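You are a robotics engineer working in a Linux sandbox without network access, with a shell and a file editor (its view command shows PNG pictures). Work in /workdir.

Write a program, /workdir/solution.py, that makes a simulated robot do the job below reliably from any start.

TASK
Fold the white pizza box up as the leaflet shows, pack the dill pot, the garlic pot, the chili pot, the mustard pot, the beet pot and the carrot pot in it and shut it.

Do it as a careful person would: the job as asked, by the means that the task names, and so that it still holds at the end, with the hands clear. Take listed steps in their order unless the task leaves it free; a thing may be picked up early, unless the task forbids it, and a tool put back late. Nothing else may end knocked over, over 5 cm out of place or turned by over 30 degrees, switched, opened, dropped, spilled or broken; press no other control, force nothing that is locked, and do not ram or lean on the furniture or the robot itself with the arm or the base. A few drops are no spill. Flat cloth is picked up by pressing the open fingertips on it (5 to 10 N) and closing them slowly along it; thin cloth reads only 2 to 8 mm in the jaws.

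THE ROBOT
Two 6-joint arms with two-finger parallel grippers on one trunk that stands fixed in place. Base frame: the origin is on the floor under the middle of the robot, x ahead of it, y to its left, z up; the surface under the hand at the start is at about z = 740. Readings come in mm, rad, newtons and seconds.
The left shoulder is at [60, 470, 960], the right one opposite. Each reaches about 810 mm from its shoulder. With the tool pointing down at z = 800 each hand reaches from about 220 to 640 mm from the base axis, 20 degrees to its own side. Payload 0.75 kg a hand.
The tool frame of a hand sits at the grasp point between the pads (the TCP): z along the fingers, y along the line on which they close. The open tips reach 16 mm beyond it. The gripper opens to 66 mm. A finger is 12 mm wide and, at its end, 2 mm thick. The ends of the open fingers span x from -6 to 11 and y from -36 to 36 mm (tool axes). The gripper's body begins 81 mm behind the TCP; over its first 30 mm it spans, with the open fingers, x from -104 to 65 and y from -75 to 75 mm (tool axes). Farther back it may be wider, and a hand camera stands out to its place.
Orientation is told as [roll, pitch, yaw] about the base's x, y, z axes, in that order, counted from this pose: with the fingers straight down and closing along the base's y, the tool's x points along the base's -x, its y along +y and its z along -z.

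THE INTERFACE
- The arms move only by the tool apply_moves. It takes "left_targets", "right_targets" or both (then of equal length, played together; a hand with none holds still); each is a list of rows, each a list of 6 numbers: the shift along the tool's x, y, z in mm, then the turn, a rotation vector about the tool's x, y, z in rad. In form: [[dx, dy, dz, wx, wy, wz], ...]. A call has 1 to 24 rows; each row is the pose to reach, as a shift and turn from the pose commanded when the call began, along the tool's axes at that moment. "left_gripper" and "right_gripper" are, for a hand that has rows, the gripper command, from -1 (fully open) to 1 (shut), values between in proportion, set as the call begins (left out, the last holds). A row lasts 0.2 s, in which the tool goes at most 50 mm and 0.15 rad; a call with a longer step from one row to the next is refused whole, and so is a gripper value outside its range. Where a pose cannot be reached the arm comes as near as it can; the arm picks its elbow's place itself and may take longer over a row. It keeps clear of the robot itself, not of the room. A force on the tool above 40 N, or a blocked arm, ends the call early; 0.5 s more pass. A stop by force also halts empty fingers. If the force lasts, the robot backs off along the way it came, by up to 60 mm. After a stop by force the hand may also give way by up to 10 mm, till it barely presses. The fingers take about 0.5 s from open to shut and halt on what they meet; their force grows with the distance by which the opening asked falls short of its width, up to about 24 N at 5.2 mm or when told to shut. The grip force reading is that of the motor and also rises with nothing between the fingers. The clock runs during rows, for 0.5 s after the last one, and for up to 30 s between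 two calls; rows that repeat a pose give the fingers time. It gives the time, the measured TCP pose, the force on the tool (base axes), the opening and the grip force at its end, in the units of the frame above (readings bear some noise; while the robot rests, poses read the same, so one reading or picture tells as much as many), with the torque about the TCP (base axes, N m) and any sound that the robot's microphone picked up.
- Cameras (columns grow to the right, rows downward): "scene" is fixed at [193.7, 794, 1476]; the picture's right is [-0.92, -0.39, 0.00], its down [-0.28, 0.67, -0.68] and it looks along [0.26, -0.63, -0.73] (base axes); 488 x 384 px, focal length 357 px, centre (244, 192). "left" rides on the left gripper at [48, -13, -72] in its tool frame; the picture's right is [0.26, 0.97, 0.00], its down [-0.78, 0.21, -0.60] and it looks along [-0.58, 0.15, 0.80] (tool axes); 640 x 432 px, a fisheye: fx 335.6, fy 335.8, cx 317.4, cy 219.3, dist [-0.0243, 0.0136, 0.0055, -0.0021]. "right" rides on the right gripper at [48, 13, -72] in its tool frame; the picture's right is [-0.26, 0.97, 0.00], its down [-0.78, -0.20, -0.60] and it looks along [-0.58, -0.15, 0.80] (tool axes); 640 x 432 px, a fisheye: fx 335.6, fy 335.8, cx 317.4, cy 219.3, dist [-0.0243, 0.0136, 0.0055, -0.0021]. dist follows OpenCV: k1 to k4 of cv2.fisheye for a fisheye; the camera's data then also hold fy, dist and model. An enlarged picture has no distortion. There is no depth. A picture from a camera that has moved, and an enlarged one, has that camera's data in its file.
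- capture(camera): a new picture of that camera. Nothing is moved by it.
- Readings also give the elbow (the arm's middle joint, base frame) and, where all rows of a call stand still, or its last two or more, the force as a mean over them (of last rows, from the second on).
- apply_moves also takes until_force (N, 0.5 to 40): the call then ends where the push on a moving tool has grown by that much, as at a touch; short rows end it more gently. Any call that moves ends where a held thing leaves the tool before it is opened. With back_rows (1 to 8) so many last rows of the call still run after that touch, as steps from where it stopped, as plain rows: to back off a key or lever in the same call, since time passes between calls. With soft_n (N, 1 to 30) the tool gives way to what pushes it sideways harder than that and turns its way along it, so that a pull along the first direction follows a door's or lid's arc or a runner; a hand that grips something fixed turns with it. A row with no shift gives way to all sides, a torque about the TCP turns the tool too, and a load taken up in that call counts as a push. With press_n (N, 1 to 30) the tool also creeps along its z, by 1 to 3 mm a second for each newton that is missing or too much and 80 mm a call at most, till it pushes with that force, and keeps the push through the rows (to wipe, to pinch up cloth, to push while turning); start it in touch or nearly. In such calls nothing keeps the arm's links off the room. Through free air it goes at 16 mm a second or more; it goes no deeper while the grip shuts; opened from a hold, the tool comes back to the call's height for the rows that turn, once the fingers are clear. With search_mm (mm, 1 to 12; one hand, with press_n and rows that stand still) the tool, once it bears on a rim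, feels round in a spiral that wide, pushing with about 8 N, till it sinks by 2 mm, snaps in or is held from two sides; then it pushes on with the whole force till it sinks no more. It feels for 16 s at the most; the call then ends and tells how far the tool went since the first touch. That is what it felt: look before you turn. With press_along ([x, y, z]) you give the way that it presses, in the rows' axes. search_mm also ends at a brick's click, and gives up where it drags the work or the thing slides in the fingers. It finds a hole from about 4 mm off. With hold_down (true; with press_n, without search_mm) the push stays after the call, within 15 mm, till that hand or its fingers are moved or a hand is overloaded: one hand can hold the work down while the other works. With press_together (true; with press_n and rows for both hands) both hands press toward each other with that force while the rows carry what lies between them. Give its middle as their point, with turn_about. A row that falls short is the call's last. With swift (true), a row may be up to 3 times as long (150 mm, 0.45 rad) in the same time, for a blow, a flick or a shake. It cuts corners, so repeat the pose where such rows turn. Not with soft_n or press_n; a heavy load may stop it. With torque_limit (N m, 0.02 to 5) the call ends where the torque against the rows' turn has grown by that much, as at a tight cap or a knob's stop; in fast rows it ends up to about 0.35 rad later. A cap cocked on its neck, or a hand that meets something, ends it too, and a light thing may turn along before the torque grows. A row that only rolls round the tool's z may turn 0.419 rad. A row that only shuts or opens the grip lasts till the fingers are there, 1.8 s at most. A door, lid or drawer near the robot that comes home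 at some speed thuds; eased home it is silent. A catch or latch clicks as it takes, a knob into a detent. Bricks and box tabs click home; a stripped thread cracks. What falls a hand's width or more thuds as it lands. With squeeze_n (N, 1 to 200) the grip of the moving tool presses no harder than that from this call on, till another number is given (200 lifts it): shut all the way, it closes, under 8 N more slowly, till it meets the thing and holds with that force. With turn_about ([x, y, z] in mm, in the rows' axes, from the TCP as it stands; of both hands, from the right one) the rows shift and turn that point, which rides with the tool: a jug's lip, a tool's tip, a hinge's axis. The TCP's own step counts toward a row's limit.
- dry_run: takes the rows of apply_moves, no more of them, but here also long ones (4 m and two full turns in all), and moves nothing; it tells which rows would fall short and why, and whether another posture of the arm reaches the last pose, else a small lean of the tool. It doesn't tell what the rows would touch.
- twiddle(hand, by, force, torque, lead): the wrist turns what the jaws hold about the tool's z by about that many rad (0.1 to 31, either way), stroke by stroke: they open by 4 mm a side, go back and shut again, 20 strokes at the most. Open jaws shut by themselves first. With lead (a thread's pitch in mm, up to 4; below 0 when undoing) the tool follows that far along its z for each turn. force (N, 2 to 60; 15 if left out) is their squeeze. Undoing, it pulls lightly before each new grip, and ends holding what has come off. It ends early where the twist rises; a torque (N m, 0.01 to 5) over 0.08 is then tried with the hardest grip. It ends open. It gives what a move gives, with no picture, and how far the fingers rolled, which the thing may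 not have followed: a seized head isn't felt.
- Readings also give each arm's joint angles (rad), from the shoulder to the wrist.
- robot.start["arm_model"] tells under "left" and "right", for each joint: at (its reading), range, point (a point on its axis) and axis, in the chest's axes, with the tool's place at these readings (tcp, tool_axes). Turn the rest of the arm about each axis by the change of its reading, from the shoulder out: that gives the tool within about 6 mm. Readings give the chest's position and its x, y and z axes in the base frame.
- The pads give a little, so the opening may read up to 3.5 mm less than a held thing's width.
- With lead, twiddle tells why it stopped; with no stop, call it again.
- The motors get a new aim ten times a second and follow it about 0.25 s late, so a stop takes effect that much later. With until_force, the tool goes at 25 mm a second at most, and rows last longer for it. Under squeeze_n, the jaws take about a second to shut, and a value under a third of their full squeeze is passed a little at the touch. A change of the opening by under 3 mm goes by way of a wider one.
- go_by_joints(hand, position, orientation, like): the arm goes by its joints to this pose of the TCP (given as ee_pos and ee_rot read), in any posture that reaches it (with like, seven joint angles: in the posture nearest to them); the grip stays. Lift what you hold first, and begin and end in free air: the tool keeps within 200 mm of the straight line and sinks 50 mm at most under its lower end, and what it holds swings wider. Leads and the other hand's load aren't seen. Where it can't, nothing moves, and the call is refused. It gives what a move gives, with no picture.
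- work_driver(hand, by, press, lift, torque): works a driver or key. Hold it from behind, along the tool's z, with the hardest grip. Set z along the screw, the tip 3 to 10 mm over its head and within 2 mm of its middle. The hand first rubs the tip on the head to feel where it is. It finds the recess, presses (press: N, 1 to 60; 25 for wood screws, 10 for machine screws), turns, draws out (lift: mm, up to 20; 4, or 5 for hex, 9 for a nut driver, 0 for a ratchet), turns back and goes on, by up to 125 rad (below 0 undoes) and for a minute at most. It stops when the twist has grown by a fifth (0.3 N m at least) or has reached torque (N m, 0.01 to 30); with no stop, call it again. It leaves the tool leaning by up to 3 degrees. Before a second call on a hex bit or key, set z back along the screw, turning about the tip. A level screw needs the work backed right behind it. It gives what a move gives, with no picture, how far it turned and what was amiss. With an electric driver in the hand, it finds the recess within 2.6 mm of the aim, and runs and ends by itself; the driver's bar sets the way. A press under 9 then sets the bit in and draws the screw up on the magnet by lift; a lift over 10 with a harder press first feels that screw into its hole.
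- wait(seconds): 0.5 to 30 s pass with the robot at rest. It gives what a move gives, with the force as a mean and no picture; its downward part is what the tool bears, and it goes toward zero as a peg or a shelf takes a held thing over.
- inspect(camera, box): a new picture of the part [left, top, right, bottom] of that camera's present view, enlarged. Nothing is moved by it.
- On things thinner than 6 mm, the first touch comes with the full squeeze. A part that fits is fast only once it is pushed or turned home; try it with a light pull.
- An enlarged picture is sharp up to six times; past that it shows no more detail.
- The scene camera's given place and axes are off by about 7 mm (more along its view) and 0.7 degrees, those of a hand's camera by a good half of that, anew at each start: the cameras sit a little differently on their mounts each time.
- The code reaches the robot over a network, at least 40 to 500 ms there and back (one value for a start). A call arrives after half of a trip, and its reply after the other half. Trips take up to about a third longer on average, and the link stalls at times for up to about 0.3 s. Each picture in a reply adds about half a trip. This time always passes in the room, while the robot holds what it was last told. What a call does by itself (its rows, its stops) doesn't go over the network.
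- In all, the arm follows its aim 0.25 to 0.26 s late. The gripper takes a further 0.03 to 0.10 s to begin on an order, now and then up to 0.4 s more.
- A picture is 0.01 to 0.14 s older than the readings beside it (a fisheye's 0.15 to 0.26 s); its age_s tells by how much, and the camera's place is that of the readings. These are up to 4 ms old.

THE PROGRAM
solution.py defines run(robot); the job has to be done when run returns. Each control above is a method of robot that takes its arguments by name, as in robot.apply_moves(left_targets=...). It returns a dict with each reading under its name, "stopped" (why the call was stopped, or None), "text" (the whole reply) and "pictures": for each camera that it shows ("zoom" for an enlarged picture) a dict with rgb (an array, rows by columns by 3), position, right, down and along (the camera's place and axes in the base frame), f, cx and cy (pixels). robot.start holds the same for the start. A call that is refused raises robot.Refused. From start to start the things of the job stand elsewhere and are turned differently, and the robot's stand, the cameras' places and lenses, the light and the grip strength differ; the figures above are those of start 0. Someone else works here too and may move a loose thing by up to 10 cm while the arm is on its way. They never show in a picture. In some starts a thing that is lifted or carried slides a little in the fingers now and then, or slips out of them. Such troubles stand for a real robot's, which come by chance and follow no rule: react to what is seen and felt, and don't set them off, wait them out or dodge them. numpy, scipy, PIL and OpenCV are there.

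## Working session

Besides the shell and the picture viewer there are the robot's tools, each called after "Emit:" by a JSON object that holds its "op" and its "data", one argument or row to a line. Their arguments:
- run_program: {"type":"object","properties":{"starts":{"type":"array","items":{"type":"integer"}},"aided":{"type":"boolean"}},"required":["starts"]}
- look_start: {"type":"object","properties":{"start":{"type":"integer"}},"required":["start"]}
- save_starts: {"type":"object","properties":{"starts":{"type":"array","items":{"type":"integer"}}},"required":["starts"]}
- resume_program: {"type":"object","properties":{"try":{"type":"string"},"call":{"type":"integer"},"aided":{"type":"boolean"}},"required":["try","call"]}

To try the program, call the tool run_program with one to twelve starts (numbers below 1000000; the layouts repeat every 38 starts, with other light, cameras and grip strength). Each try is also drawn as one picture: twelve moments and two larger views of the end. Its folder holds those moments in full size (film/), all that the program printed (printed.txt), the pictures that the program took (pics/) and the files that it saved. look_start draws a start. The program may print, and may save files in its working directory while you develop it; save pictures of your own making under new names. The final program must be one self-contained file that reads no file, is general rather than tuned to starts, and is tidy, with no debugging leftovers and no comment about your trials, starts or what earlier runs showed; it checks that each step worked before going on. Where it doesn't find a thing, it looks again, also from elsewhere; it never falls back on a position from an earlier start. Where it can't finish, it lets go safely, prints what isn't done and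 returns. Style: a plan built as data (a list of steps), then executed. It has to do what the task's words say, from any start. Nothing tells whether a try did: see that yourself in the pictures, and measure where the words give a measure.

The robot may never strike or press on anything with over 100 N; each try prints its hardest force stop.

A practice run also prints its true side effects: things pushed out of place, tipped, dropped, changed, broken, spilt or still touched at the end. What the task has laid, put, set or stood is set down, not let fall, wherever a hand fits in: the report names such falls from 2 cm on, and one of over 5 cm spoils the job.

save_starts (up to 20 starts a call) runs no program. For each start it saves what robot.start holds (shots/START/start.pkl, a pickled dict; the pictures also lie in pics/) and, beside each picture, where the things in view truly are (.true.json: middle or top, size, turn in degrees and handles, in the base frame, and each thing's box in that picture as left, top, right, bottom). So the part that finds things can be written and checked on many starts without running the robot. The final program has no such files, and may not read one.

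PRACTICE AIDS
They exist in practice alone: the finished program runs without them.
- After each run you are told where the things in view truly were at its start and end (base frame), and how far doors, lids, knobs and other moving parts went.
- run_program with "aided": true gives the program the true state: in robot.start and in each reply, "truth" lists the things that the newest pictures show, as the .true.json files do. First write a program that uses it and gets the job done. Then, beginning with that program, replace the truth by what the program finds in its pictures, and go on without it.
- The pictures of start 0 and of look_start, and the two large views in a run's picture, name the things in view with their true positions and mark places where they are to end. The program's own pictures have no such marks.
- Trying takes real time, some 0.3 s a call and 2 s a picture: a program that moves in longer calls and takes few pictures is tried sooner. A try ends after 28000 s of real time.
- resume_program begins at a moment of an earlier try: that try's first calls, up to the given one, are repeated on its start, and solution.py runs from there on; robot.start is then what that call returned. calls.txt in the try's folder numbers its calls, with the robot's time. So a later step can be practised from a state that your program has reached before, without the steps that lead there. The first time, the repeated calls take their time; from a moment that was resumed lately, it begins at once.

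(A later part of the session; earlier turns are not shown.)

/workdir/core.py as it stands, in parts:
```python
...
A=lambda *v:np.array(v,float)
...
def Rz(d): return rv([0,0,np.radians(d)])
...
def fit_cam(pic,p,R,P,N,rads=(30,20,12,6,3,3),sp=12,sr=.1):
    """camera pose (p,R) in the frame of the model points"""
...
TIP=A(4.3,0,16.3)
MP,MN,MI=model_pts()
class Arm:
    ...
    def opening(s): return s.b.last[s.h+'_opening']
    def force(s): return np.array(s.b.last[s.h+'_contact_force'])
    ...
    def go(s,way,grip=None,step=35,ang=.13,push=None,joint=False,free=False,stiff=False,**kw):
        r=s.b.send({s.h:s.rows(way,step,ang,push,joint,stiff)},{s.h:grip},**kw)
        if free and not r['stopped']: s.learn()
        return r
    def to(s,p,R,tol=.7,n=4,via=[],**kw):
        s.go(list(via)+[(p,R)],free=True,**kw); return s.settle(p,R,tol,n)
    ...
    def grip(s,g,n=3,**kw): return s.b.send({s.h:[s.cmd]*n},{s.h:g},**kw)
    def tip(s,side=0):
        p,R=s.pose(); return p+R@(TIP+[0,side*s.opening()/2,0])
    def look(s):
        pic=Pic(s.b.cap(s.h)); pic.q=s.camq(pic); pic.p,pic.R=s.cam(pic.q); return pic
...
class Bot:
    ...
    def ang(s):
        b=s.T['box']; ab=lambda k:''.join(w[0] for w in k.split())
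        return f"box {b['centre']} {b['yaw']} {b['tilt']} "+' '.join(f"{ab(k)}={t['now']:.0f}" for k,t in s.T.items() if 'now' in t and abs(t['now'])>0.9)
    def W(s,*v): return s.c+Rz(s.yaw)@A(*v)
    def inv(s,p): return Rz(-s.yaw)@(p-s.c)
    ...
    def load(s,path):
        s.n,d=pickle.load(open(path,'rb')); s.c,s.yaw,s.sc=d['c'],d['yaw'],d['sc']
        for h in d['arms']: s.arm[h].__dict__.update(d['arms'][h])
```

```bash
cd /workdir; ls; cat core.py
```

```text
__pycache__
calfit.pkl
core.py
e1.py
e2.py
e3.py
e4.py
e5.py
e6.py
e7.py
geo.py
kin.py
lib0.py
mont.py
pics
rect.py
runs
shots
solution.py
start0
summ.py
t.py
v
vis.py
import numpy as np, cv2, pickle
from scipy import ndimage as ndi
from scipy.optimize import least_squares
from scipy.spatial.transform import Rotation as Rot
np.set_printoptions(precision=1,suppress=True,linewidth=200)
A=lambda *v:np.array(v,float)
R0=np.diag([-1.,1,-1])
def rv(v): return cv2.Rodrigues(np.asarray(v,float))[0]
def lv(R): return Rot.from_matrix(R).as_rotvec()
def Rz(d): return rv([0,0,np.radians(d)])
def Ry(d): return rv([0,np.radians(d),0])
def Rx(d): return rv([np.radians(d),0,0])
def rpy2R(r): return Rot.from_euler('xyz',r).as_matrix()@R0
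def R2rpy(R): return Rot.from_matrix(R@R0).as_euler('xyz')
def tool(az,tilt,spin=0): return Rz(az)@Ry(-tilt)@R0@Rz(spin)
L1,L2,L3,OFF=305.94,300.0,199.7,0.1974
SH={'left':np.array([60.,470,960]),'right':np.array([60.,-470,960])}
QLO=np.array([-3.05,-1.815,0.035,-3.05,-1.83,-3.05]); QHI=np.array([3.05,1.2217,3.106,3.05,2.199,3.05])
def fk(h,q,links=False):
    s=-1 if h=='left' else 1
    A=rv([0,0,s*q[0]]); B=A@rv([0,q[1],0]); e=SH[h]+B@[L1*np.sin(OFF),0,L1*np.cos(OFF)]
    C=B@rv([0,q[2],0]); w=e+C[:,2]*L2
    D=C@rv([0,0,s*q[3]]); E=D@rv([0,q[4],0]); F=E@rv([0,0,s*q[5]])
    p=w+F[:,2]*L3
    if links: return p,F,[SH[h],SH[h],e,w,w,w],[s*A[:,2],A[:,1],B[:,1],s*C[:,2],D[:,1],s*E[:,2]]
    return p,F
def ik(h,p,R):
    """joint angles and the least margin (rad) to a limit; margin<0 if out of reach"""
    s=-1 if h=='left' else 1
    w=p-R[:,2]*L3-SH[h]; az=np.arctan2(w[1],w[0]); r=np.hypot(w[0],w[1]); d=np.hypot(r,w[2])
    if d>L1+L2-1: return None,-(d-L1-L2+1)/100-.01
    up=np.arctan2(r,w[2]); a=np.arccos((L1*L1+d*d-L2*L2)/(2*L1*d)); b=np.arccos((L2*L2+d*d-L1*L1)/(2*L2*d))
    q1=up-a-OFF; q2=up+b-q1
    M=(rv([0,0,az])@rv([0,q1+q2,0])).T@R
    q4=np.arccos(np.clip(M[2,2],-1,1)); q3=np.arctan2(M[1,2],M[0,2]); q5=np.arctan2(M[2,1],-M[2,0])
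    q=np.array([s*az,q1,q2,s*q3,q4,s*q5])
    return q,min(np.min(q-QLO),np.min(QHI-q),q4-.15)
def joints(r,h): return np.delete(np.array(r[h+'_joint angles']),2)
EDGES=[((0,-191.55),(30,-191.55)),((34,-194.5),(61.5,-194.5)),((65.5,-191.5),(80.7,-191.5)),((80.7,-191.5),(83.6,-147)),((89,-147.3),(122.5,-147.3)),((122.5,-147),(132.5,-127)),((132.45,-127),(132.45,-88.2)),((134.35,-88.2),(134.35,88.2)),((132.45,88.2),(132.45,122)),((133.45,122.5),(123.2,142.8)),((122.5,144.4),(92,144.45)),((121.8,188),(121.8,290)),((122.3,291.1),(83.8,306.2)),((78.2,310.4),(66.6,349.3)),((65.5,353.3),(0,353.3))]
class Pic:
    def __init__(s,d):
        s.rgb=d['rgb']; s.d=d; s.p=np.array(d['position'],float)
        U,_,V=np.linalg.svd(np.c_[d['right'],d['down'],d['along']]); s.R=U@V
        s.f=np.array([d['f'],d.get('fy',d['f'])]); s.c=np.array([d['cx'],d['cy']])-.5
        s.k=d['dist'] if d.get('model')=='fisheye' else None
        im=s.rgb.astype('f4'); s.blue=cv2.GaussianBlur(im[...,2],(0,0),.7)
        g=cv2.GaussianBlur(im,(0,0),1); mx=g.max(2); ratio=g[...,2]/(g[...,0]+1)
        s.white=np.percentile(g[...,2][(ratio>.6)&(mx>90)],80) if ((ratio>.6)&(mx>90)).sum()>200 else 180.
        s.card=(ratio>.62)&(g[...,2]>.5*s.white)
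        dark=cv2.morphologyEx((mx<.42*s.white).astype('u1'),cv2.MORPH_OPEN,np.ones((7,7)))
        s.dark=cv2.dilate(dark,np.ones((7,7)))>0
    def uv(s,X):
        if s.k is None: return s.c+s.f*X[...,:2]/np.maximum(X[...,2:],1)
        r=np.hypot(X[...,0],X[...,1])+1e-9; t=np.arctan2(r,X[...,2]); t2=t*t; k=s.k
        return s.c+s.f*X[...,:2]*(t*(1+t2*(k[0]+t2*(k[1]+t2*(k[2]+t2*k[3]))))/r)[...,None]
    def proj(s,P,p=None,R=None): return s.uv((np.asarray(P,float)-(s.p if p is None else p))@(s.R if R is None else R))
    def ray(s,uv):
        m=(np.asarray(uv,float)-s.c)/s.f
        if s.k is None: X=np.concatenate([m,np.ones(m.shape[:-1]+(1,))],-1); return X/np.linalg.norm(X,axis=-1,keepdims=True)
        td=np.linalg.norm(m,axis=-1)+1e-9; t=td.copy(); k=s.k
        for _ in range(8): t2=t*t; t=td/(1+t2*(k[0]+t2*(k[1]+t2*(k[2]+t2*k[3]))))
        return np.concatenate([m*(np.sin(t)/td)[...,None],np.cos(t)[...,None]],-1)
def samp(img,uv,fill=0):
    uv=np.asarray(uv,'f4'); sh=uv.shape[:-1]; uv=uv.reshape(sh[0],-1,2)
    return cv2.remap(img.astype('f4'),uv[...,0],uv[...,1],cv2.INTER_LINEAR,borderValue=fill).reshape(sh+img.shape[2:])
def model_pts(edges=EDGES,step=4,z=3):
    P=[];N=[];I=[]
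    for i,(a,b) in enumerate(edges):
        a=np.array(a,float);b=np.array(b,float);L=np.linalg.norm(b-a);t=(b-a)/L;n=np.array([t[1],-t[0]])
        for u in np.linspace(2.5,L-2.5,max(2,int(L/step))):
            for m in(1,-1):
                q=a+t*u;P.append([m*q[0],q[1],z]);N.append([m*n[0],n[1],0]);I.append(i)
    return np.array(P),np.array(N),np.array(I)
def find_edges(pic,uv,nv,rad):
    o=np.arange(-rad-2,rad+2.1,.5); S=uv[:,None]+nv[:,None]*o[:,None]
    b=samp(pic.blue,S); bad=samp(pic.dark,S,1)>.3
    g=(b[:,:-4]-b[:,4:])/pic.white; oo=o[2:-2]; g[bad[:,2:-2]|bad[:,:-4]|bad[:,4:]]=0
    pk=(g[:,1:-1]>=g[:,:-2])&(g[:,1:-1]>g[:,2:])&(g[:,1:-1]>.13)&(g[:,:-2]>0)&(g[:,2:]>0)
    sc=np.where(pk,np.minimum(g[:,1:-1],.3)/(1+(oo[1:-1]/rad)**2),0); j=sc.argmax(1)+1; i=np.arange(len(uv))
    a,c,d=g[i,j-1],g[i,j],g[i,j+1]
    off=oo[j]+.25*(a-d)/np.minimum(a-2*c+d,-1e-6)
    return off,sc.max(1)>0,~bad[:,len(o)//2]
def fit_cam(pic,p,R,P,N,rads=(30,20,12,6,3,3),sp=12,sr=.1):
    """camera pose (p,R) in the frame of the model points"""
    p0,Ra=p.copy(),R.copy(); piv=R[:,2]*90
    for rad in rads:
        uv=pic.proj(P,p,R); T=np.cross(N,[0,0,1.]); tv=pic.proj(P+T,p,R)-uv; nv=np.c_[tv[:,1],-tv[:,0]]; nv/=np.linalg.norm(nv,axis=1)[:,None]+1e-9
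        nv*=np.sign(((pic.proj(P+N,p,R)-uv)*nv).sum(1))[:,None]
        off,ok,vis=find_edges(pic,uv,nv,rad)
        tgt=uv[ok]+nv[ok]*off[ok,None]
        for it in range(4):
            def res(x): return ((pic.proj(P[ok],p+x[:3],rv(x[3:])@R)-tgt)*nv[ok]).sum(1)
            r=res(np.zeros(6)); E=np.diag([.1]*3+[.001]*3); J=np.array([(res(e)-r)/e.max() for e in E]).T
            sg=max(.5,rad/6); w=1/(1+(r/sg)**2)/sg**2/4
            W=np.diag([1/sp**2]*3+[1/sr**2]*3); d=np.r_[p-p0,lv(R@Ra.T)]
            H=J.T@(J*w[:,None])+W
            x=-np.linalg.solve(H,J.T@(w*r)+W@d); p=p+x[:3]; R=rv(x[3:])@R
    return p,R,dict(r=r,ok=ok,vis=vis,tgt=tgt,good=(abs(r)<1).sum(),nvis=vis.sum(),H=H,nv=nv)
MOUNT={'left':(np.array([48.4,-12.9,-72.2]),np.array([[.2565,.9665,0],[-.7758,.2059,-.5965],[-.5765,.153,.8026]]).T)}
MOUNT['right']=(MOUNT['left'][0]*[1,-1,1],np.diag([1,-1,1.])@MOUNT['left'][1]@np.diag([-1,1,1.]))
TIPS=[np.array([[-48.1,-7.1],[1.7,-15.6],[-1.7,15.6],[-20.7,52.9]]),np.array([[44.7,11.1],[6.3,-13.0],[-6.3,13.0],[1.0,52.4]])]
TIP0=[np.array([213.,141]),np.array([419.5,191])]
def find_tips(pic,hand,shape=TIPS,at=TIP0,full=False):
    g=np.log(cv2.GaussianBlur(pic.rgb.astype('f4').max(2),(0,0),.7)+20); out=[]; R=[]
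    lin=cv2.GaussianBlur(pic.rgb.astype('f4').max(2),(0,0),.7)
    mir=lambda u:u if hand=='left' else np.stack([2*pic.c[0]-u[...,0],u[...,1]],-1)
    for poly,c,sg in zip(shape,at,(1,-1)):
        P=[];N=[]
        for a,b in zip(poly,poly[1:]):
            t=(b-a)/np.linalg.norm(b-a)
            for u in np.linspace(.12,.88,12): P.append(a+(b-a)*u); N.append(sg*np.array([t[1],-t[0]]))
        P=np.array(P);N=np.array(N)
        G=np.stack(np.meshgrid(np.arange(-28,29.),np.arange(-28,29.)),-1).reshape(-1,1,2)+c
        sc=np.minimum(samp(g,mir(G+P+2*N))-samp(g,mir(G+P-2*N)),.7).mean(1); c=G[sc.argmax(),0]
        for it in range(3):
            o=np.arange(-5,5.1,.5); b=samp(lin,mir((c+P)[:,None]+N[:,None]*o[:,None])); d=np.maximum(b[:,2:]-b[:,:-2],0)**2
            off=(d*o[1:-1]).sum(1)/(d.sum(1)+1e-6); w=np.minimum(d.max(1)/300,1)/(1+(off/(2 if it==0 else .8))**2)
            x=np.linalg.solve(N.T@(N*w[:,None])+1e-3*np.eye(2),N.T@(w*off)); c=c+x
        out.append(mir(c)); R.append((off-N@x,sc.max()))
    return (np.array(out),R) if full else np.array(out)
TIP=A(4.3,0,16.3)
MP,MN,MI=model_pts()
class Arm:
    def __init__(s,bot,h):
        s.b=bot; s.h=h; s.dq=np.zeros(6); s.mount=MOUNT[h]; s.cmd=s.read()
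        s.up=np.radians([.12,.6,.55,.1,.35,.15]); s.dn=np.radians([.12,1.15,.5,.25,.45,.15]); s.dir=np.zeros(6); s.dz=0
    def read(s): return np.array(s.b.last[s.h+'_ee_pos']),rpy2R(s.b.last[s.h+'_ee_rot'])
    def q(s):
        j=joints(s.b.last,s.h); q,_=ik(s.h,*s.read())
        return j if q is None or abs(q-j).max()>.02 else (q+j)/2
    def pose(s): return fk(s.h,s.q()+s.dq)
    def opening(s): return s.b.last[s.h+'_opening']
    def force(s): return np.array(s.b.last[s.h+'_contact_force'])
    def solve(s,p,R):
        q,m=ik(s.h,p,R)
        if q is None: raise RuntimeError(f'{s.h} unreachable {p} {m}')
        q=q-s.dq
        if (q>QHI-.005).any() or (q<QLO).any(): raise RuntimeError(f'{s.h} limit {p} {np.degrees(q)}')
        return q
    def rows(s,way,step,ang,push=None,joint=False,stiff=False):
        p,R=s.aim if stiff else s.pose(); q=s.q(); qs=[]; s.aim=way[-1]
        for pp,RR in way:
            pp=np.array(pp,float); w=lv(R.T@RR)
            if joint:
                q0=s.solve(p,R); q1=s.solve(pp,RR); k=max(1,int(np.ceil(abs(q1-q0)@[600,600,450,0,200,0]/step)),int(np.ceil(abs(q1-q0).max()/ang)))
                qs+=[q0+(q1-q0)*i/k for i in range(1,k+1)]
            else:
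                k=max(1,int(np.ceil(max(np.linalg.norm(pp-p)/step,np.linalg.norm(w)/ang))))
                qs+=[s.solve(p+(pp-p)*i/k,R@rv(w*i/k)) for i in range(1,k+1)]
            p,R=pp,RR
        out=[]
        for g in qs:
            d=g-q; mv=(abs(d)>.0007)&(not stiff); s.dir=np.where(mv,np.sign(d),s.dir); q=np.where(mv,g,q)
            c=g+np.where(s.dir>0,s.up,np.where(s.dir<0,-s.dn,0)); c=np.clip(c,QLO+.002,QHI-.002); c[2]=max(c[2],.21)
            P,Q=fk(s.h,c); out.append((P if push is None else P+push,Q))
        s.goal=qs[-1]; s.moved=qs[-1]-(qs[-3] if len(qs)>2 else s.q())
        fine=[]; p,R=s.cmd
        for P,Q in out:
            w=lv(R.T@Q); k=int(np.ceil(max(np.linalg.norm(P-p)/48,np.linalg.norm(w)/.145,1e-6)))
            fine+=[(p+(P-p)*i/k,R@rv(w*i/k)) for i in range(1,k+1)]; p,R=P,Q
        return fine
    def learn(s):
        qc,_=ik(s.h,*s.cmd)
        if qc is None: return
        e=qc-s.q(); ok=abs(s.moved)>.01
        s.up=np.where(ok&(s.moved>0),s.up+.4*(np.clip(e,-.01,.035)-s.up),s.up); s.dn=np.where(ok&(s.moved<0),s.dn+.4*(np.clip(-e,-.01,.035)-s.dn),s.dn)
    def go(s,way,grip=None,step=35,ang=.13,push=None,joint=False,free=False,stiff=False,**kw):
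        r=s.b.send({s.h:s.rows(way,step,ang,push,joint,stiff)},{s.h:grip},**kw)
        if free and not r['stopped']: s.learn()
        return r
    def to(s,p,R,tol=.7,n=4,via=[],**kw):
        s.go(list(via)+[(p,R)],free=True,**kw); return s.settle(p,R,tol,n)
    def settle(s,p,R,tol=.7,n=4):
        g=s.solve(p,R)
        for i in range(n):
            P,Q=s.pose()
            if np.linalg.norm(P-p)<tol and np.linalg.norm(lv(Q@R.T))<.008: return True
            e=g-s.q(); qc,_=ik(s.h,*s.cmd); big=abs(e)>A(.0008,.0008,.001,.003,.002,.004)
            rev=big&(np.sign(e)!=s.dir)
            c=np.where(rev,g+np.where(e>0,s.up,-s.dn)*.85,np.where(big,qc+e,qc)); s.dir=np.where(big,np.sign(e),s.dir)
            s.b.send({s.h:[fk(s.h,np.clip(c,QLO,QHI))]},{})
        return False
    def grip(s,g,n=3,**kw): return s.b.send({s.h:[s.cmd]*n},{s.h:g},**kw)
    def tip(s,side=0):
        p,R=s.pose(); return p+R@(TIP+[0,side*s.opening()/2,0])
    def look(s):
        pic=Pic(s.b.cap(s.h)); pic.q=s.camq(pic); pic.p,pic.R=s.cam(pic.q); return pic
    def camq(s,pic):
        mp,mR=MOUNT[s.h]; R=pic.R@mR.T; return ik(s.h,pic.p-R@mp,R)[0]
    def cam(s,q,dq=None,mount=None):
        p,R=fk(s.h,q+(s.dq if dq is None else dq)); mp,mR=mount or s.mount; return p+R@mp,R@mR
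    def calibrate(s,views,c,yaw,fixed=False):
        tips=np.median([find_tips(v[0],s.h) for v in views],0); mp,mR=MOUNT[s.h]; pic0=views[0][0]
        sg=1 if s.h=='left' else -1; T=np.array([TIP+[0,-sg*32.9,0],TIP+[0,sg*32.9,0]])
        def parts(x): return np.radians(x[:6]),(mp+x[6:9],rv(np.radians(x[9:12]))@mR),c+x[12:15],yaw+x[15]
        sig=A(1.5,1,1,1.5,2,3,3,3,3,.4,.4,.4,*([.3,.3,.3,.1] if fixed else [20,20,1.5,3]))
        def f(x):
            dq,m,cc,y=parts(x); Q=Rz(y); out=[x/sig,(pic0.proj(T,*m)-tips).ravel()/.7]
            for pic,P,tgt,nv in views:
                p,R=s.cam(pic.q,dq,m); r=((pic.proj(P,Q.T@(p-cc),Q.T@R)-tgt)*nv).sum(1)
                out.append(r/np.sqrt(np.sqrt(1+(r/.7)**2))/1.2)
            return np.concatenate(out)
        o=least_squares(f,np.zeros(16)); s.dq,s.mount,c,yaw=parts(o.x)
        print('cal',s.h,np.round(o.x,2).tolist(),'tips',o.fun[16:20]*.7,'px %.2f'%(np.median(abs(o.fun[20:]))*1.2))
        return c,yaw
class Bot:
    def __init__(s,robot):
        s.r=robot; s.last=robot.start; s.n=0; s.T={}; s.upd(robot.start)
        s.L=Arm(s,'left'); s.R=Arm(s,'right'); s.arm={'left':s.L,'right':s.R}
    def upd(s,r):
        for t in r.get('truth') or []: s.T[t['name'].replace('white pizza box','').strip() or 'box']=t
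    def send(s,P,G,**kw):
        n=max(len(v) for v in P.values())
        for a in range(0,n,24):
            k=dict(kw); part={h:[v[min(i,len(v)-1)] for i in range(a,min(n,a+24))] for h,v in P.items()}
            for h,v in part.items():
                p0,Ra=s.arm[h].cmd
                k[h+'_targets']=[np.r_[Ra.T@(p-p0),lv(Ra.T@R)].tolist() for p,R in v]
                if G.get(h) is not None: k[h+'_gripper']=float(G[h])
            s.last=r=s.r.apply_moves(**k); s.n+=1; s.upd(r)
            for h in P: s.arm[h].cmd=part[h][-1]
            L=[l for l in r['text'].split('\n') if not l.startswith(('left_','right_','chest','clock','left joints','right joints','stops so'))]
            if L: print('   TXT',s.n,' | '.join(L)[:300])
            if r['stopped'] or 'out of reach' in r['text']:
                for h in P: s.arm[h].cmd=s.arm[h].read(); s.arm[h].dir=np.zeros(6)
                break
        return s.last
    def cap(s,c):
        r=s.r.capture(camera=c); s.n+=1; s.upd(r); return r['pictures'][c]
    def zoom(s,c,box):
        r=s.r.inspect(camera=c,box=[int(b) for b in box]); s.n+=1; s.upd(r); return r['pictures']['zoom']
    def zoom_at(s,p,half):
        c=s.sc; d=np.array(p)-c['position']; z=d@c['along']
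        u=c['cx']+c['f']*(d@c['right'])/z; v=c['cy']+c['f']*(d@c['down'])/z; k=half*c['f']/z
        return s.zoom('scene',[max(0,u-k*1.27),max(0,v-k),min(488,u+k*1.27),min(384,v+k)])
    def ang(s):
        b=s.T['box']; ab=lambda k:''.join(w[0] for w in k.split())
        return f"box {b['centre']} {b['yaw']} {b['tilt']} "+' '.join(f"{ab(k)}={t['now']:.0f}" for k,t in s.T.items() if 'now' in t and abs(t['now'])>0.9)
    def W(s,*v): return s.c+Rz(s.yaw)@A(*v)
    def inv(s,p): return Rz(-s.yaw)@(p-s.c)
    def survey(s):
        a=s.L; views=[]; sh=SH['left']
        for tgt,spin,tilt,hgt in (((0,40),0,15,230),((0,150),80,20,170),((0,-30),150,10,150),((0,60),-70,25,150),((0,-20),-140,5,190)):
            t=s.W(*tgt,0); az=np.degrees(np.arctan2(*(t-sh)[1::-1]))
            R=Rz(az+spin)@Ry(tilt)@R0; look=R@MOUNT['left'][1][:,2]
            for shift in range(0,200,20):
                p=t-look*hgt/-look[2]-R@MOUNT['left'][0]+(sh-t)*[1,1,0]/np.linalg.norm((sh-t)[:2])*shift
                p[0]=np.clip(p[0],260,s.c[0]+40)
                if ik('left',p,R)[1]>.1: break
            a.go([(p,R)],joint=True,free=True); a.grip(-1,2); pic=a.look(); Q=Rz(s.yaw)
            pp,RR,i=fit_cam(pic,Q.T@(pic.p-s.c),Q.T@pic.R,MP,MN)
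            if i['good']>.7*i['nvis']: views.append((pic,MP[i['ok']],i['tgt'],i['nv'][i['ok']]))
        s.c,s.yaw=a.calibrate(views,s.c,s.yaw); print('box',s.c,s.yaw,len(views))
    def state(s): return dict(c=s.c,yaw=s.yaw,sc=s.sc,arms={h:{k:v for k,v in a.__dict__.items() if k!='b'} for h,a in s.arm.items()})
    def save(s,name): pickle.dump((s.n,s.state()),open(name+'.pkl','wb')); print('saved',name,'at call',s.n)
    def load(s,path):
        s.n,d=pickle.load(open(path,'rb')); s.c,s.yaw,s.sc=d['c'],d['yaw'],d['sc']
        for h in d['arms']: s.arm[h].__dict__.update(d['arms'][h])
```

```bash
cd /workdir; cat e7.py; cat solution.py | head -80; cat mont.py; ls runs; ls start0 start0/pics
```

```text
import sys; sys.path.insert(0,'/workdir')
from core import *
Z=A(0,0,1)
def run(robot):
    B=Bot(robot); B.load('/workdir/runs/009_start11/cal.pkl'); a=B.L
    L=47.9; s=1
    def pose(pa,za,phi,w):
        H=B.W(86.5,Y,0); u=Rz(B.yaw)@A(1,0,0)
        f=np.radians(phi); e=u*np.cos(f)+Z*np.sin(f); z=u*np.sin(f)-Z*np.cos(f); R=np.c_[np.cross(s*e,z),s*e,z]
        return H+u*pa+Z*(za+2*max(0,np.sin(f)))+e*w/2-R@TIP,R
    def say(t,upd=False):
        pic=a.look(); Q=Rz(B.yaw); p,R,i=fit_cam(pic,Q.T@(pic.p-B.c),Q.T@pic.R,MP,MN,rads=(25,12,6,3,3))
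        w=a.opening(); o=[]
        for t_ in (a.tip(-s),a.tip(s)): o.append((B.inv(t_)[[0,2]]-[86.5,0],(p+R@pic.R.T@(t_-pic.p))[[0,2]]-[86.5,0]))
        print(t,'A',*o[0],'B',*o[1],'w',w,B.last['left_gripper_force'],'Fz',a.force()[2],i['good'],B.T['right side']['now'])
        if upd:
            M=pic.R@R.T; B.yaw=np.degrees(np.arctan2(M[1,0],M[0,0])); c=pic.p-Rz(B.yaw)@p; B.c[:2]=c[:2]
    Y=-50
    for sq,d,fast in ((3,8,0),(8,16,0),(6,14,1)):
        a.to(*pose(-16,30,-2,66),grip=-1,joint=True); say('high',1); a.to(*pose(-16,8,-2,66),step=10)
        a.go([pose(-16,3,-2,66)],step=2)
        a.go([pose(-16,3,-2,66)],push=-d*Z,stiff=True); say('down')
        a.grip(1,8,squeeze_n=sq); say('squeeze')
        w=a.opening(); pa=-16+(66-w)/2; aa=w-L
        for phi in ((1,3,6,12) if not fast else (15,)):
            th=np.radians(phi)+np.arcsin(aa*np.sin(np.radians(phi))/L); w=np.sqrt(L*L+aa*aa+2*aa*L*np.cos(th))
            a.go([pose(pa,3,phi,w)],push=-d*Z,ang=.1,stiff=True)
            say(phi)
            if a.opening()<55: break
        a.grip(-1,4)
        p,R=a.pose(); a.go([(p+Z*40,R)])
import sys; sys.path.insert(0,'/workdir')
from core import *
Z=A(0,0,1)
def run(robot):
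    B=Bot(robot); B.sc={k:v for k,v in robot.start['pictures']['scene'].items() if k!='rgb'}
    b=B.T['box']; B.c=A(*b['centre'][:2],740); B.yaw=b['yaw']
    B.R.go([(A(150,-750,1080),Rz(-60)@R0)],joint=True)
    B.survey(); a=B.L; a.to(B.W(0,0,80),Rz(B.yaw-90)@R0,joint=True); B.save('cal')
    L=47.9; s=1
    def pose(pa,za,phi,w):
        H=B.W(86.5,Y,0); u=Rz(B.yaw)@A(1,0,0)
        f=np.radians(phi); e=u*np.cos(f)+Z*np.sin(f); z=u*np.sin(f)-Z*np.cos(f); R=np.c_[np.cross(s*e,z),s*e,z]
        return H+u*pa+Z*(za+2*max(0,np.sin(f)))+e*w/2-R@TIP,R
    def say(t,upd=False):
        pic=a.look(); Q=Rz(B.yaw); p,R,i=fit_cam(pic,Q.T@(pic.p-B.c),Q.T@pic.R,MP,MN,rads=(25,12,6,3,3))
        w=a.opening(); o=[]
        for t_ in (a.tip(-s),a.tip(s)): o.append((B.inv(t_)[[0,2]]-[86.5,0],(p+R@pic.R.T@(t_-pic.p))[[0,2]]-[86.5,0]))
        print(t,'A',*o[0],'B',*o[1],'w',w,B.last['left_gripper_force'],'Fz',a.force()[2],i['good'],B.T['right side']['now'])
        if upd:
            M=pic.R@R.T; B.yaw=np.degrees(np.arctan2(M[1,0],M[0,0])); c=pic.p-Rz(B.yaw)@p; B.c[:2]=c[:2]
    Y=-50
    for sq,d,fast in ((3,8,0),(8,16,0),(6,14,1)):
        a.to(*pose(-16,30,-2,66),grip=-1,joint=True); say('high',1); a.to(*pose(-16,8,-2,66),step=10)
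        a.go([pose(-16,3,-2,66)],step=2)
        a.go([pose(-16,3,-2,66)],push=-d*Z,stiff=True); say('down')
        a.grip(1,8,squeeze_n=sq); say('squeeze')
        w=a.opening(); pa=-16+(66-w)/2; aa=w-L
        for phi in ((1,3,6,12) if not fast else (15,)):
            th=np.radians(phi)+np.arcsin(aa*np.sin(np.radians(phi))/L); w=np.sqrt(L*L+aa*aa+2*aa*L*np.cos(th))
            a.go([pose(pa,3,phi,w)],push=-d*Z,ang=.1,stiff=True)
            say(phi)
            if a.opening()<55: break
        a.grip(-1,4)
        p,R=a.pose(); a.go([(p+Z*40,R)])
import sys
from PIL import Image, ImageDraw
def mont(files,out,cols=3,scale=1.0,crop=None):
    ims=[Image.open(f).convert('RGB') for f in files]
    if crop: ims=[i.crop(crop) for i in ims]
    w=int(max(i.size[0] for i in ims)*scale);h=int(max(i.size[1] for i in ims)*scale)
    rows=(len(ims)+cols-1)//cols
    M=Image.new('RGB',(w*min(cols,len(ims)),h*rows))
    for k,(i,f) in enumerate(zip(ims,files)):
        i=i.resize((int(i.size[0]*scale),int(i.size[1]*scale)),Image.LANCZOS)
        ImageDraw.Draw(i).text((3,3),f.split('/')[-1],fill=(0,255,0))
        M.paste(i,(w*(k%cols),h*(k//cols)))
    M.save(out)
if __name__=='__main__':
    mont(sys.argv[4:],sys.argv[1],int(sys.argv[2]),float(sys.argv[3]))
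003_start3
004_start11
005_start11
006_start11
007_start11
007_start9
008_start11
009_start11
010_start11
011_start11
012_start11
013_start11
014_start15
start0:
pics

start0/pics:
000_left.json
000_left.png
000_right.json
000_right.png
000_scene.json
000_scene.png
```

View /workdir/start0/pics/000_scene.png

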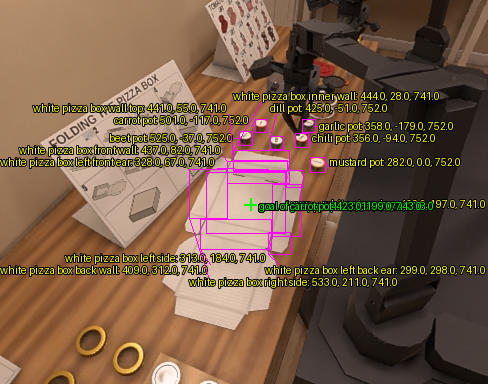

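```bash
cd /workdir; ls runs/014_start15 runs/014_start15/pics runs/014_start15/film; cat runs/014_start15/printed.txt; ls v; cat shots/15/pics/*scene.true.json | head -c 5000
```

```text
runs/014_start15:
cal.pkl
calls.txt
film
film.png
pics
printed.txt
solution.py

runs/014_start15/film:
00_0s.png
01_11s.png
02_17s.png
03_32s.png
04_44s.png
05_51s.png
06_66s.png
07_71s.png
08_82s.png
09_96s.png
10_102s.png
11_118s.png

runs/014_start15/pics:
000_left.json
000_left.png
000_right.json
000_right.png
000_scene.json
000_scene.png
009_left.json
009_left.png
012_left.json
012_left.png
016_left.json
016_left.png
021_left.json
021_left.png
025_left.json
025_left.png
035_left.json
035_left.png
044_left.json
044_left.png
047_left.json
047_left.png
049_left.json
049_left.png
051_left.json
051_left.png
053_left.json
053_left.png
055_left.json
055_left.png
061_left.json
061_left.png
070_left.json
070_left.png
073_left.json
073_left.png
075_left.json
075_left.png
077_left.json
077_left.png
079_left.json
079_left.png
084_left.json
084_left.png
093_left.json
093_left.png
096_left.json
096_left.png
098_left.json
098_left.png
cal left [0.39, 0.08, 0.52, -2.72, -0.16, 1.22, 3.55, -0.65, 1.73, 0.56, -0.12, -0.03, -1.02, 3.04, -2.31, 1.25] tips [ 0.5 -0.9  1.5 -0.7] px 0.22
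box [394.  239.  737.7] -9.750327412017338 5
saved cal at call 24
high A [-16.1  29.6] [-15.9  30. ] B [49.8 27. ] [50.  27.7] w 66.0 0.2 Fz 0.0 71 0.0
down A [-11.5   2.6] [-11.3   3.2] B [54.5  1.2] [54.7  2.2] w 66.0 0.1 Fz 10.9 70 0.0
squeeze A [-10.    2.7] [-11.2   3.4] B [54.   1.3] [52.7  2.5] w 64.0 2.1 Fz 10.3 71 0.0
1 A [-9.6  2.3] [-11.3   2.8] B [54.6  4. ] [52.8  4.6] w 64.2 3.4 Fz 16.5 70 0.0
3 A [-9.3  3. ] [-11.5   4. ] B [54.8  6.9] [52.6  8.2] w 64.2 2.5 Fz 16.3 68 0.0
6 A [-9.2  2.5] [-11.6   3.3] B [54.2  9.9] [51.9 10.5] w 63.9 2.0 Fz 15.2 67 0.0
12 A [-4.3  3.2] [-10.3   3.5] B [48.6 15.4] [42.4 16. ] w 54.2 0.6 Fz 7.8 68 0.1
high A [-15.7  30.3] [-20.7  30.5] B [50.  28.1] [45. 29.] w 65.7 0.0 Fz 0.2 74 0.1
down A [-15.3   2.3] [-15.8   3.1] B [50.9  0.2] [50.4  1.4] w 66.3 1.2 Fz 25.2 70 0.1
squeeze A [-13.2   2.2] [-15.2   3. ] B [51.4  0.4] [49.5  1.7] w 64.7 5.1 Fz 25.9 70 0.1
1 A [-12.1   2.3] [-15.7   3.2] B [52.6  3.6] [49.   4.6] w 64.7 4.9 Fz 27.7 68 0.1
3 A [-8.5  2.7] [-14.7   3.1] B [49.7  6.5] [43.4  7.3] w 58.3 3.5 Fz 24.2 64 0.2
   TXT 64 stopped in row 1 (left hand): the force on the tool passed its limit at 40 N (the readings are from after the stop); the commanded pose is now the measured one
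6 A [-5.1  3. ] [-14.7   3. ] B [45.5  6.4] [35.9  6.7] w 50.7 1.2 Fz 5.6 61 0.2
high A [-15.8  30.6] [-21.9  30.2] B [49.4 28.2] [43.3 28.6] w 65.2 0.0 Fz 1.3 74 0.2
down A [-14.2   2.5] [-13.8   3. ] B [51.3  1. ] [51.8  1.8] w 65.6 1.5 Fz 21.2 70 0.2
squeeze A [-12.7   2.5] [-14.3   3. ] B [50.7  1.1] [49.1  2. ] w 63.4 4.1 Fz 22.0 68 0.2
15 A [-4.4  3. ] [-12.3   3.3] B [42.2 16.4] [34.2 17. ] w 48.5 0.9 Fz 17.4 64 0.3
a.png
b.png
scenes0.png
scenes12.png
scenes24.png
scenes36.png
{"time_s": 0.0, "things": [{"name": "white pizza box", "centre": [395.0, 236.0, 741.0], "size": [173.0, 183.0, 3.0], "yaw": -11.0, "tilt": 0, "foot_top_z": [740.0, 743.0], "box": [146, 134, 229, 212]}, {"name": "dill pot", "centre": [514.0, -20.0, 752.0], "size": [42.0, 42.0, 25.0], "yaw": -24.0, "tilt": 0, "foot_top_z": [740.0, 765.0], "box": [287, 205, 298, 223]}, {"name": "white pizza box inside", "top": [396.0, 237.0, 743.0], "size": [146.0, 146.0], "yaw": -11.0}, {"name": "garlic pot", "centre": [583.0, -192.0, 752.0], "size": [42.0, 42.0, 25.0], "yaw": -119.0, "tilt": 0, "foot_top_z": [740.0, 765.0], "box": [351, 242, 369, 261]}, {"name": "chili pot", "centre": [393.0, -92.0, 752.0], "size": [42.0, 42.0, 25.0], "yaw": 168.0, "tilt": 0, "foot_top_z": [740.0, 765.0]}, {"name": "mustard pot", "centre": [468.0, -202.0, 752.0], "size": [42.0, 42.0, 25.0], "yaw": -83.0, "tilt": 0, "foot_top_z": [740.0, 765.0], "box": [316, 274, 336, 294]}, {"name": "beet pot", "centre": [368.0, -21.0, 752.0], "size": [42.0, 42.0, 25.0], "yaw": 66.0, "tilt": 0, "foot_top_z": [740.0, 765.0]}, {"name": "carrot pot", "centre": [496.0, -120.0, 752.0], "size": [42.0, 42.0, 25.0], "yaw": 120.0, "tilt": 0, "foot_top_z": [740.0, 765.0], "box": [303, 239, 320, 258]}, {"name": "white pizza box front wall", "centre": [374.0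, 122.0, 741.0], "moves": "turns", "axis": [-0.98, 0.18, 0.0], "pivot": [379.0, 145.0, 741.0], "now": -0.0, "shut_open": [90.0, 0.0], "box": [172, 191, 226, 229]}, {"name": "white pizza box wall top", "centre": [369.0, 95.0, 741.0], "moves": "turns", "axis": [-0.98, 0.18, 0.0], "pivot": [370.0, 98.0, 741.0], "now": -0.0, "shut_open": [90.0, 0.0], "box": [181, 209, 224, 230]}, {"name": "white pizza box left side", "centre": [286.0, 256.0, 741.0], "moves": "turns", "axis": [0.18, 0.98, 0.0], "pivot": [310.0, 251.0, 741.0], "now": 0.0, "shut_open": [90.0, 0.0], "box": [130, 157, 171, 219]}, {"name": "white pizza box left front ear", "centre": [265.0, 140.0, 741.0], "handles": [[271.0, 116.0, 741.0]], "moves": "turns", "axis": [-0.98, 0.18, 0.0], "pivot": [270.0, 169.0, 741.0], "now": -0.0, "shut_open": [90.0, 0.0], "box": [154, 212, 180, 237]}, {"name": "white pizza box inner wall", "centre": [364.0, 68.0, 741.0], "handles": [[361.0, 53.0, 741.0]], "moves": "turns", "axis": [-0.98, 0.18, 0.0], "pivot": [369.0, 92.0, 741.0], "now": 0.0, "shut_open": [90.0, 0.0], "box": [182, 211, 229, 246]}, {"name": "white pizza box right side", "centre": [504.0, 215.0, 741.0], "moves": "turns", "axis": [-0.18, -0.98, 0.0], "pivot": [480.0, 220.0, 741.0], "now": 0.0, "shut_open": [90.0, 0.0], "box": [207, 128, 245, 174]}, {"name": "white pizza box right front ear", "centre": [482.0, 100.0, 741.0], "handles": [[474.0, 78.0, 741.0]], "moves": "turns", "axis": [-0.98, 0.18, 0.0], "pivot": [489.0, 129.0, 741.0], "now": -0.0, "shut_open": [90.0, 0.0]}, {"name": "white pizza box back wall", "centre": [416.0, 349.0, 741.0], "moves": "turns", "axis": [0.98, -0.18, 0.0], "pivot": [412.0, 326.0, 741.0], "now": -0.0, "shut_open": [90.0, 0.0], "box": [141, 128, 182, 156]}]}
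```

```bash
cd /workdir; cat > solution.py <<'EOF'
import sys; sys.path.insert(0,'/workdir')
from core import *
Z=A(0,0,1)
def run(robot):
    B=Bot(robot); B.load('/workdir/runs/014_start15/cal.pkl'); a=B.L
    L=47.9; s=1
    def pose(pa,za,phi,w):
        H=B.W(86.5,Y,0); u=Rz(B.yaw)@A(1,0,0)
        f=np.radians(phi); e=u*np.cos(f)+Z*np.sin(f); z=u*np.sin(f)-Z*np.cos(f); R=np.c_[np.cross(s*e,z),s*e,z]
        return H+u*pa+Z*(za+2*max(0,np.sin(f)))+e*w/2-R@TIP,R
    def say(t,upd=False):
        pic=a.look(); Q=Rz(B.yaw); p,R,i=fit_cam(pic,Q.T@(pic.p-B.c),Q.T@pic.R,MP,MN,rads=(25,12,6,3,3))
        w=a.opening(); o=[]
        for t_ in (a.tip(-s),a.tip(s)): o.append((B.inv(t_)[[0,2]]-[86.5,0],(p+R@pic.R.T@(t_-pic.p))[[0,2]]-[86.5,0]))
        print(t,'A',*o[0],'B',*o[1],'w',w,B.last['left_gripper_force'],'Fz',a.force()[2],i['good'],B.T['right side']['now'])
        if upd:
            M=pic.R@R.T; B.yaw=np.degrees(np.arctan2(M[1,0],M[0,0])); c=pic.p-Rz(B.yaw)@p; B.c[:2]=c[:2]
    Y=-30
    for sq,d in ((10,12),(16,16)):
        a.to(*pose(-16,30,-1.5,66),grip=-1,joint=True,squeeze_n=200); say('high',1); a.to(*pose(-16,8,-1.5,66),step=10)
        a.go([pose(-16,3,-1.5,66)],step=2)
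        a.go([pose(-16,3,-1.5,66)],push=-3*Z,stiff=True); say('down')
        a.go([pose(-16,3,-1.5,66)]*3,push=-3*Z,stiff=True,grip=1-2*57/66); say('close')
        a.go([pose(-16,3,-1.5,66)],push=-d*Z,stiff=True)
        a.grip(1,4,squeeze_n=sq); say('squeeze')
        w=a.opening(); aa=w-L; pa=B.inv(a.tip(-s))[0]-86.5
        for phi in (3,6,12,20):
            th=np.radians(phi)+np.arcsin(aa*np.sin(np.radians(phi))/L); w=np.sqrt(L*L+aa*aa+2*aa*L*np.cos(th))
            a.go([pose(pa,3,phi,w)],push=-d*Z,ang=.1,stiff=True)
            say(phi)
            if a.opening()<45: break
        a.grip(-1,4)
        p,R=a.pose(); a.go([(p+Z*40,R)]); print(B.ang())
EOF
```

```text
(no output)
```

Emit:
{"op": "resume_program", "data": {
  "try": "014_start15",
  "call": 24,
  "aided": true
}}

```text
start 15: the program ran to its end; ended at 98 s after 42 calls; force stops 0; side effects: none; picture: runs/015_start15/film.png
truly, at the start (base frame, mm): white pizza box middle [395.0, 236.0, 741.0], turned -11.0 degrees; dill pot middle [514.0, -20.0, 752.0], turned -24.0 degrees; white pizza box inside top [396.0, 237.0, 743.0], turned -11.0 degrees; garlic pot middle [583.0, -192.0, 752.0], turned -119.0 degrees; chili pot middle [393.0, -92.0, 752.0], turned 168.0 degrees; mustard pot middle [468.0, -202.0, 752.0], turned -83.0 degrees; beet pot middle [368.0, -21.0, 752.0], turned 66.0 degrees; carrot pot middle [496.0, -120.0, 752.0], turned 120.0 degrees; white pizza box front wall middle [374.0, 122.0, 741.0], turned to -0.0 degrees (shut 90.0, open 0.0); white pizza box wall top middle [369.0, 95.0, 741.0], turned to -0.0 degrees (shut 90.0, open 0.0); white pizza box left side middle [286.0, 256.0, 741.0], turned to 0.0 degrees (shut 90.0, open 0.0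); white pizza box left front ear middle [265.0, 140.0, 741.0], turned to -0.0 degrees (shut 90.0, open 0.0); white pizza box inner wall middle [364.0, 68.0, 741.0], turned to 0.0 degrees (shut 90.0, open 0.0); white pizza box right side middle [504.0, 215.0, 741.0], turned to 0.0 degrees (shut 90.0, open 0.0); white pizza box right front ear middle [482.0, 100.0, 741.0], turned to -0.0 degrees (shut 90.0, open 0.0); white pizza box back wall middle [416.0, 349.0, 741.0], turned to -0.0 degrees (shut 90.0, open 0.0)
truly, at the end (base frame, mm): white pizza box middle [411.0, 228.0, 741.0], turned -13.0 degrees; dill pot middle [514.0, -20.0, 752.0], turned -24.0 degrees; white pizza box inside top [411.0, 229.0, 743.0], turned -13.0 degrees; garlic pot middle [583.0, -192.0, 752.0], turned -119.0 degrees; chili pot middle [393.0, -92.0, 752.0], turned 168.0 degrees; mustard pot middle [468.0, -202.0, 752.0], turned -83.0 degrees; beet pot middle [368.0, -21.0, 752.0], turned 66.0 degrees; carrot pot middle [496.0, -120.0, 752.0], turned 120.0 degrees; white pizza box right side middle [519.0, 203.0, 742.0], turned to 0.6 degrees (shut 90.0, open 0.0); white pizza box right front ear middle [493.0, 89.0, 742.0], turned to 0.5 degrees (shut 90.0, open 0.0); white pizza box front wall middle [385.0, 115.0, 742.0], turned to 0.2 degrees (shut 90.0, open 0.0); white pizza box right back ear middle [544.0, 316.0, 742.0], turned to 0.7 degrees (shut 90.0, open 0.0); white pizza box wall top middle [379.0, 88.0, 742.0], turned to -0.0 degrees (shut 90.0, open 0.0); white pizza box inner wall middle [373.0, 62.0, 742.0], turned to -0.0 degrees (shut 90.0, open 0.0); white pizza box back wall middle [436.0, 340.0, 741.0], turned to 0.0 degrees (shut 90.0, open 0.0); white pizza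 box left side middle [303.0, 252.0, 742.0], turned to 0.1 degrees (shut 90.0, open 0.0)
truly, parts that move: white pizza box front wall turns from 90 (shut) to 0 (open) degrees: -0 at the start, -0 to 0.2 on the way, 0.2 at the end; white pizza box wall top turns from 90 (shut) to 0 (open) degrees: -0 at the start, -0 to -0 on the way, -0 at the end; white pizza box left side turns from 90 (shut) to 0 (open) degrees: 0 at the start, 0 to 0.1 on the way, 0.1 at the end; white pizza box left front ear turns from 90 (shut) to 0 (open) degrees: -0 at the start, -0 to -0 on the way, -0 at the end; white pizza box inner wall turns from 90 (shut) to 0 (open) degrees: 0 at the start, 0 to 0 on the way, -0 at the end; white pizza box right side turns from 90 (shut) to 0 (open) degrees: 0 at the start, 0 to 0.7 on the way, 0.6 at the end; white pizza box right front ear turns from 90 (shut) to 0 (open) degrees: -0 at the start, -0 to 0.5 on the way, 0.5 at the end; white pizza box back wall turns from 90 (shut) to 0 (open) degrees: -0 at the start, -0 to 0.1 on the way, 0 at the end
high A [-15.5  30. ] [-15.2  30.5] B [50.5 28.2] [50.7 29.1] w 66.0 0.1 Fz -0.5 79 0.0
down A [-16.1   2.9] [-15.7   3.4] B [49.9  1.2] [50.3  2.2] w 66.0 0.0 Fz 10.2 74 0.0
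close A [-12.4   2.9] [-11.4   3.7] B [46.9  1.5] [47.9  2.6] w 59.3 7.0 Fz 11.3 70 0.4
squeeze A [-11.7   2.2] [-11.6   3.3] B [47.5  0.9] [47.6  2.3] w 59.2 8.6 Fz 24.1 70 0.6
3 A [-5.8  2.5] [-10.2   2.9] B [45.   5.4] [40.5  6. ] w 50.8 4.0 Fz 21.2 69 0.5
6 A [1.  2.7] [-9.9  2.7] B [37.3  6.7] [26.4  6.7] w 36.6 2.6 Fz 17.5 60 0.5
box [400.0, 233.0, 742.0] -12.0 0 
high A [-16.   30.1] [-19.5  29.3] B [49.9 28.5] [46.3 28.2] w 65.9 0.0 Fz 0.6 82 0.5
down A [-14.    2.9] [-14.5   2.8] B [51.9  1.3] [51.4  1.4] w 65.9 0.1 Fz 6.6 73 0.5
close A [-9.1  2.6] [-9.3  2.8] B [48.6  1.3] [48.3  1.5] w 57.7 2.3 Fz 6.2 69 0.7
squeeze A [-5.5  2.5] [-8.7  2.8] B [51.6  1.8] [48.4  2.3] w 57.1 15.0 Fz 22.7 69 0.6
3 A [10.9  2.6] [-4.1  2.4] B [49.7  5.3] [34.7  5.1] w 38.9 2.8 Fz 20.5 60 0.5
box [411.0, 228.0, 741.0] -13.0 0
```

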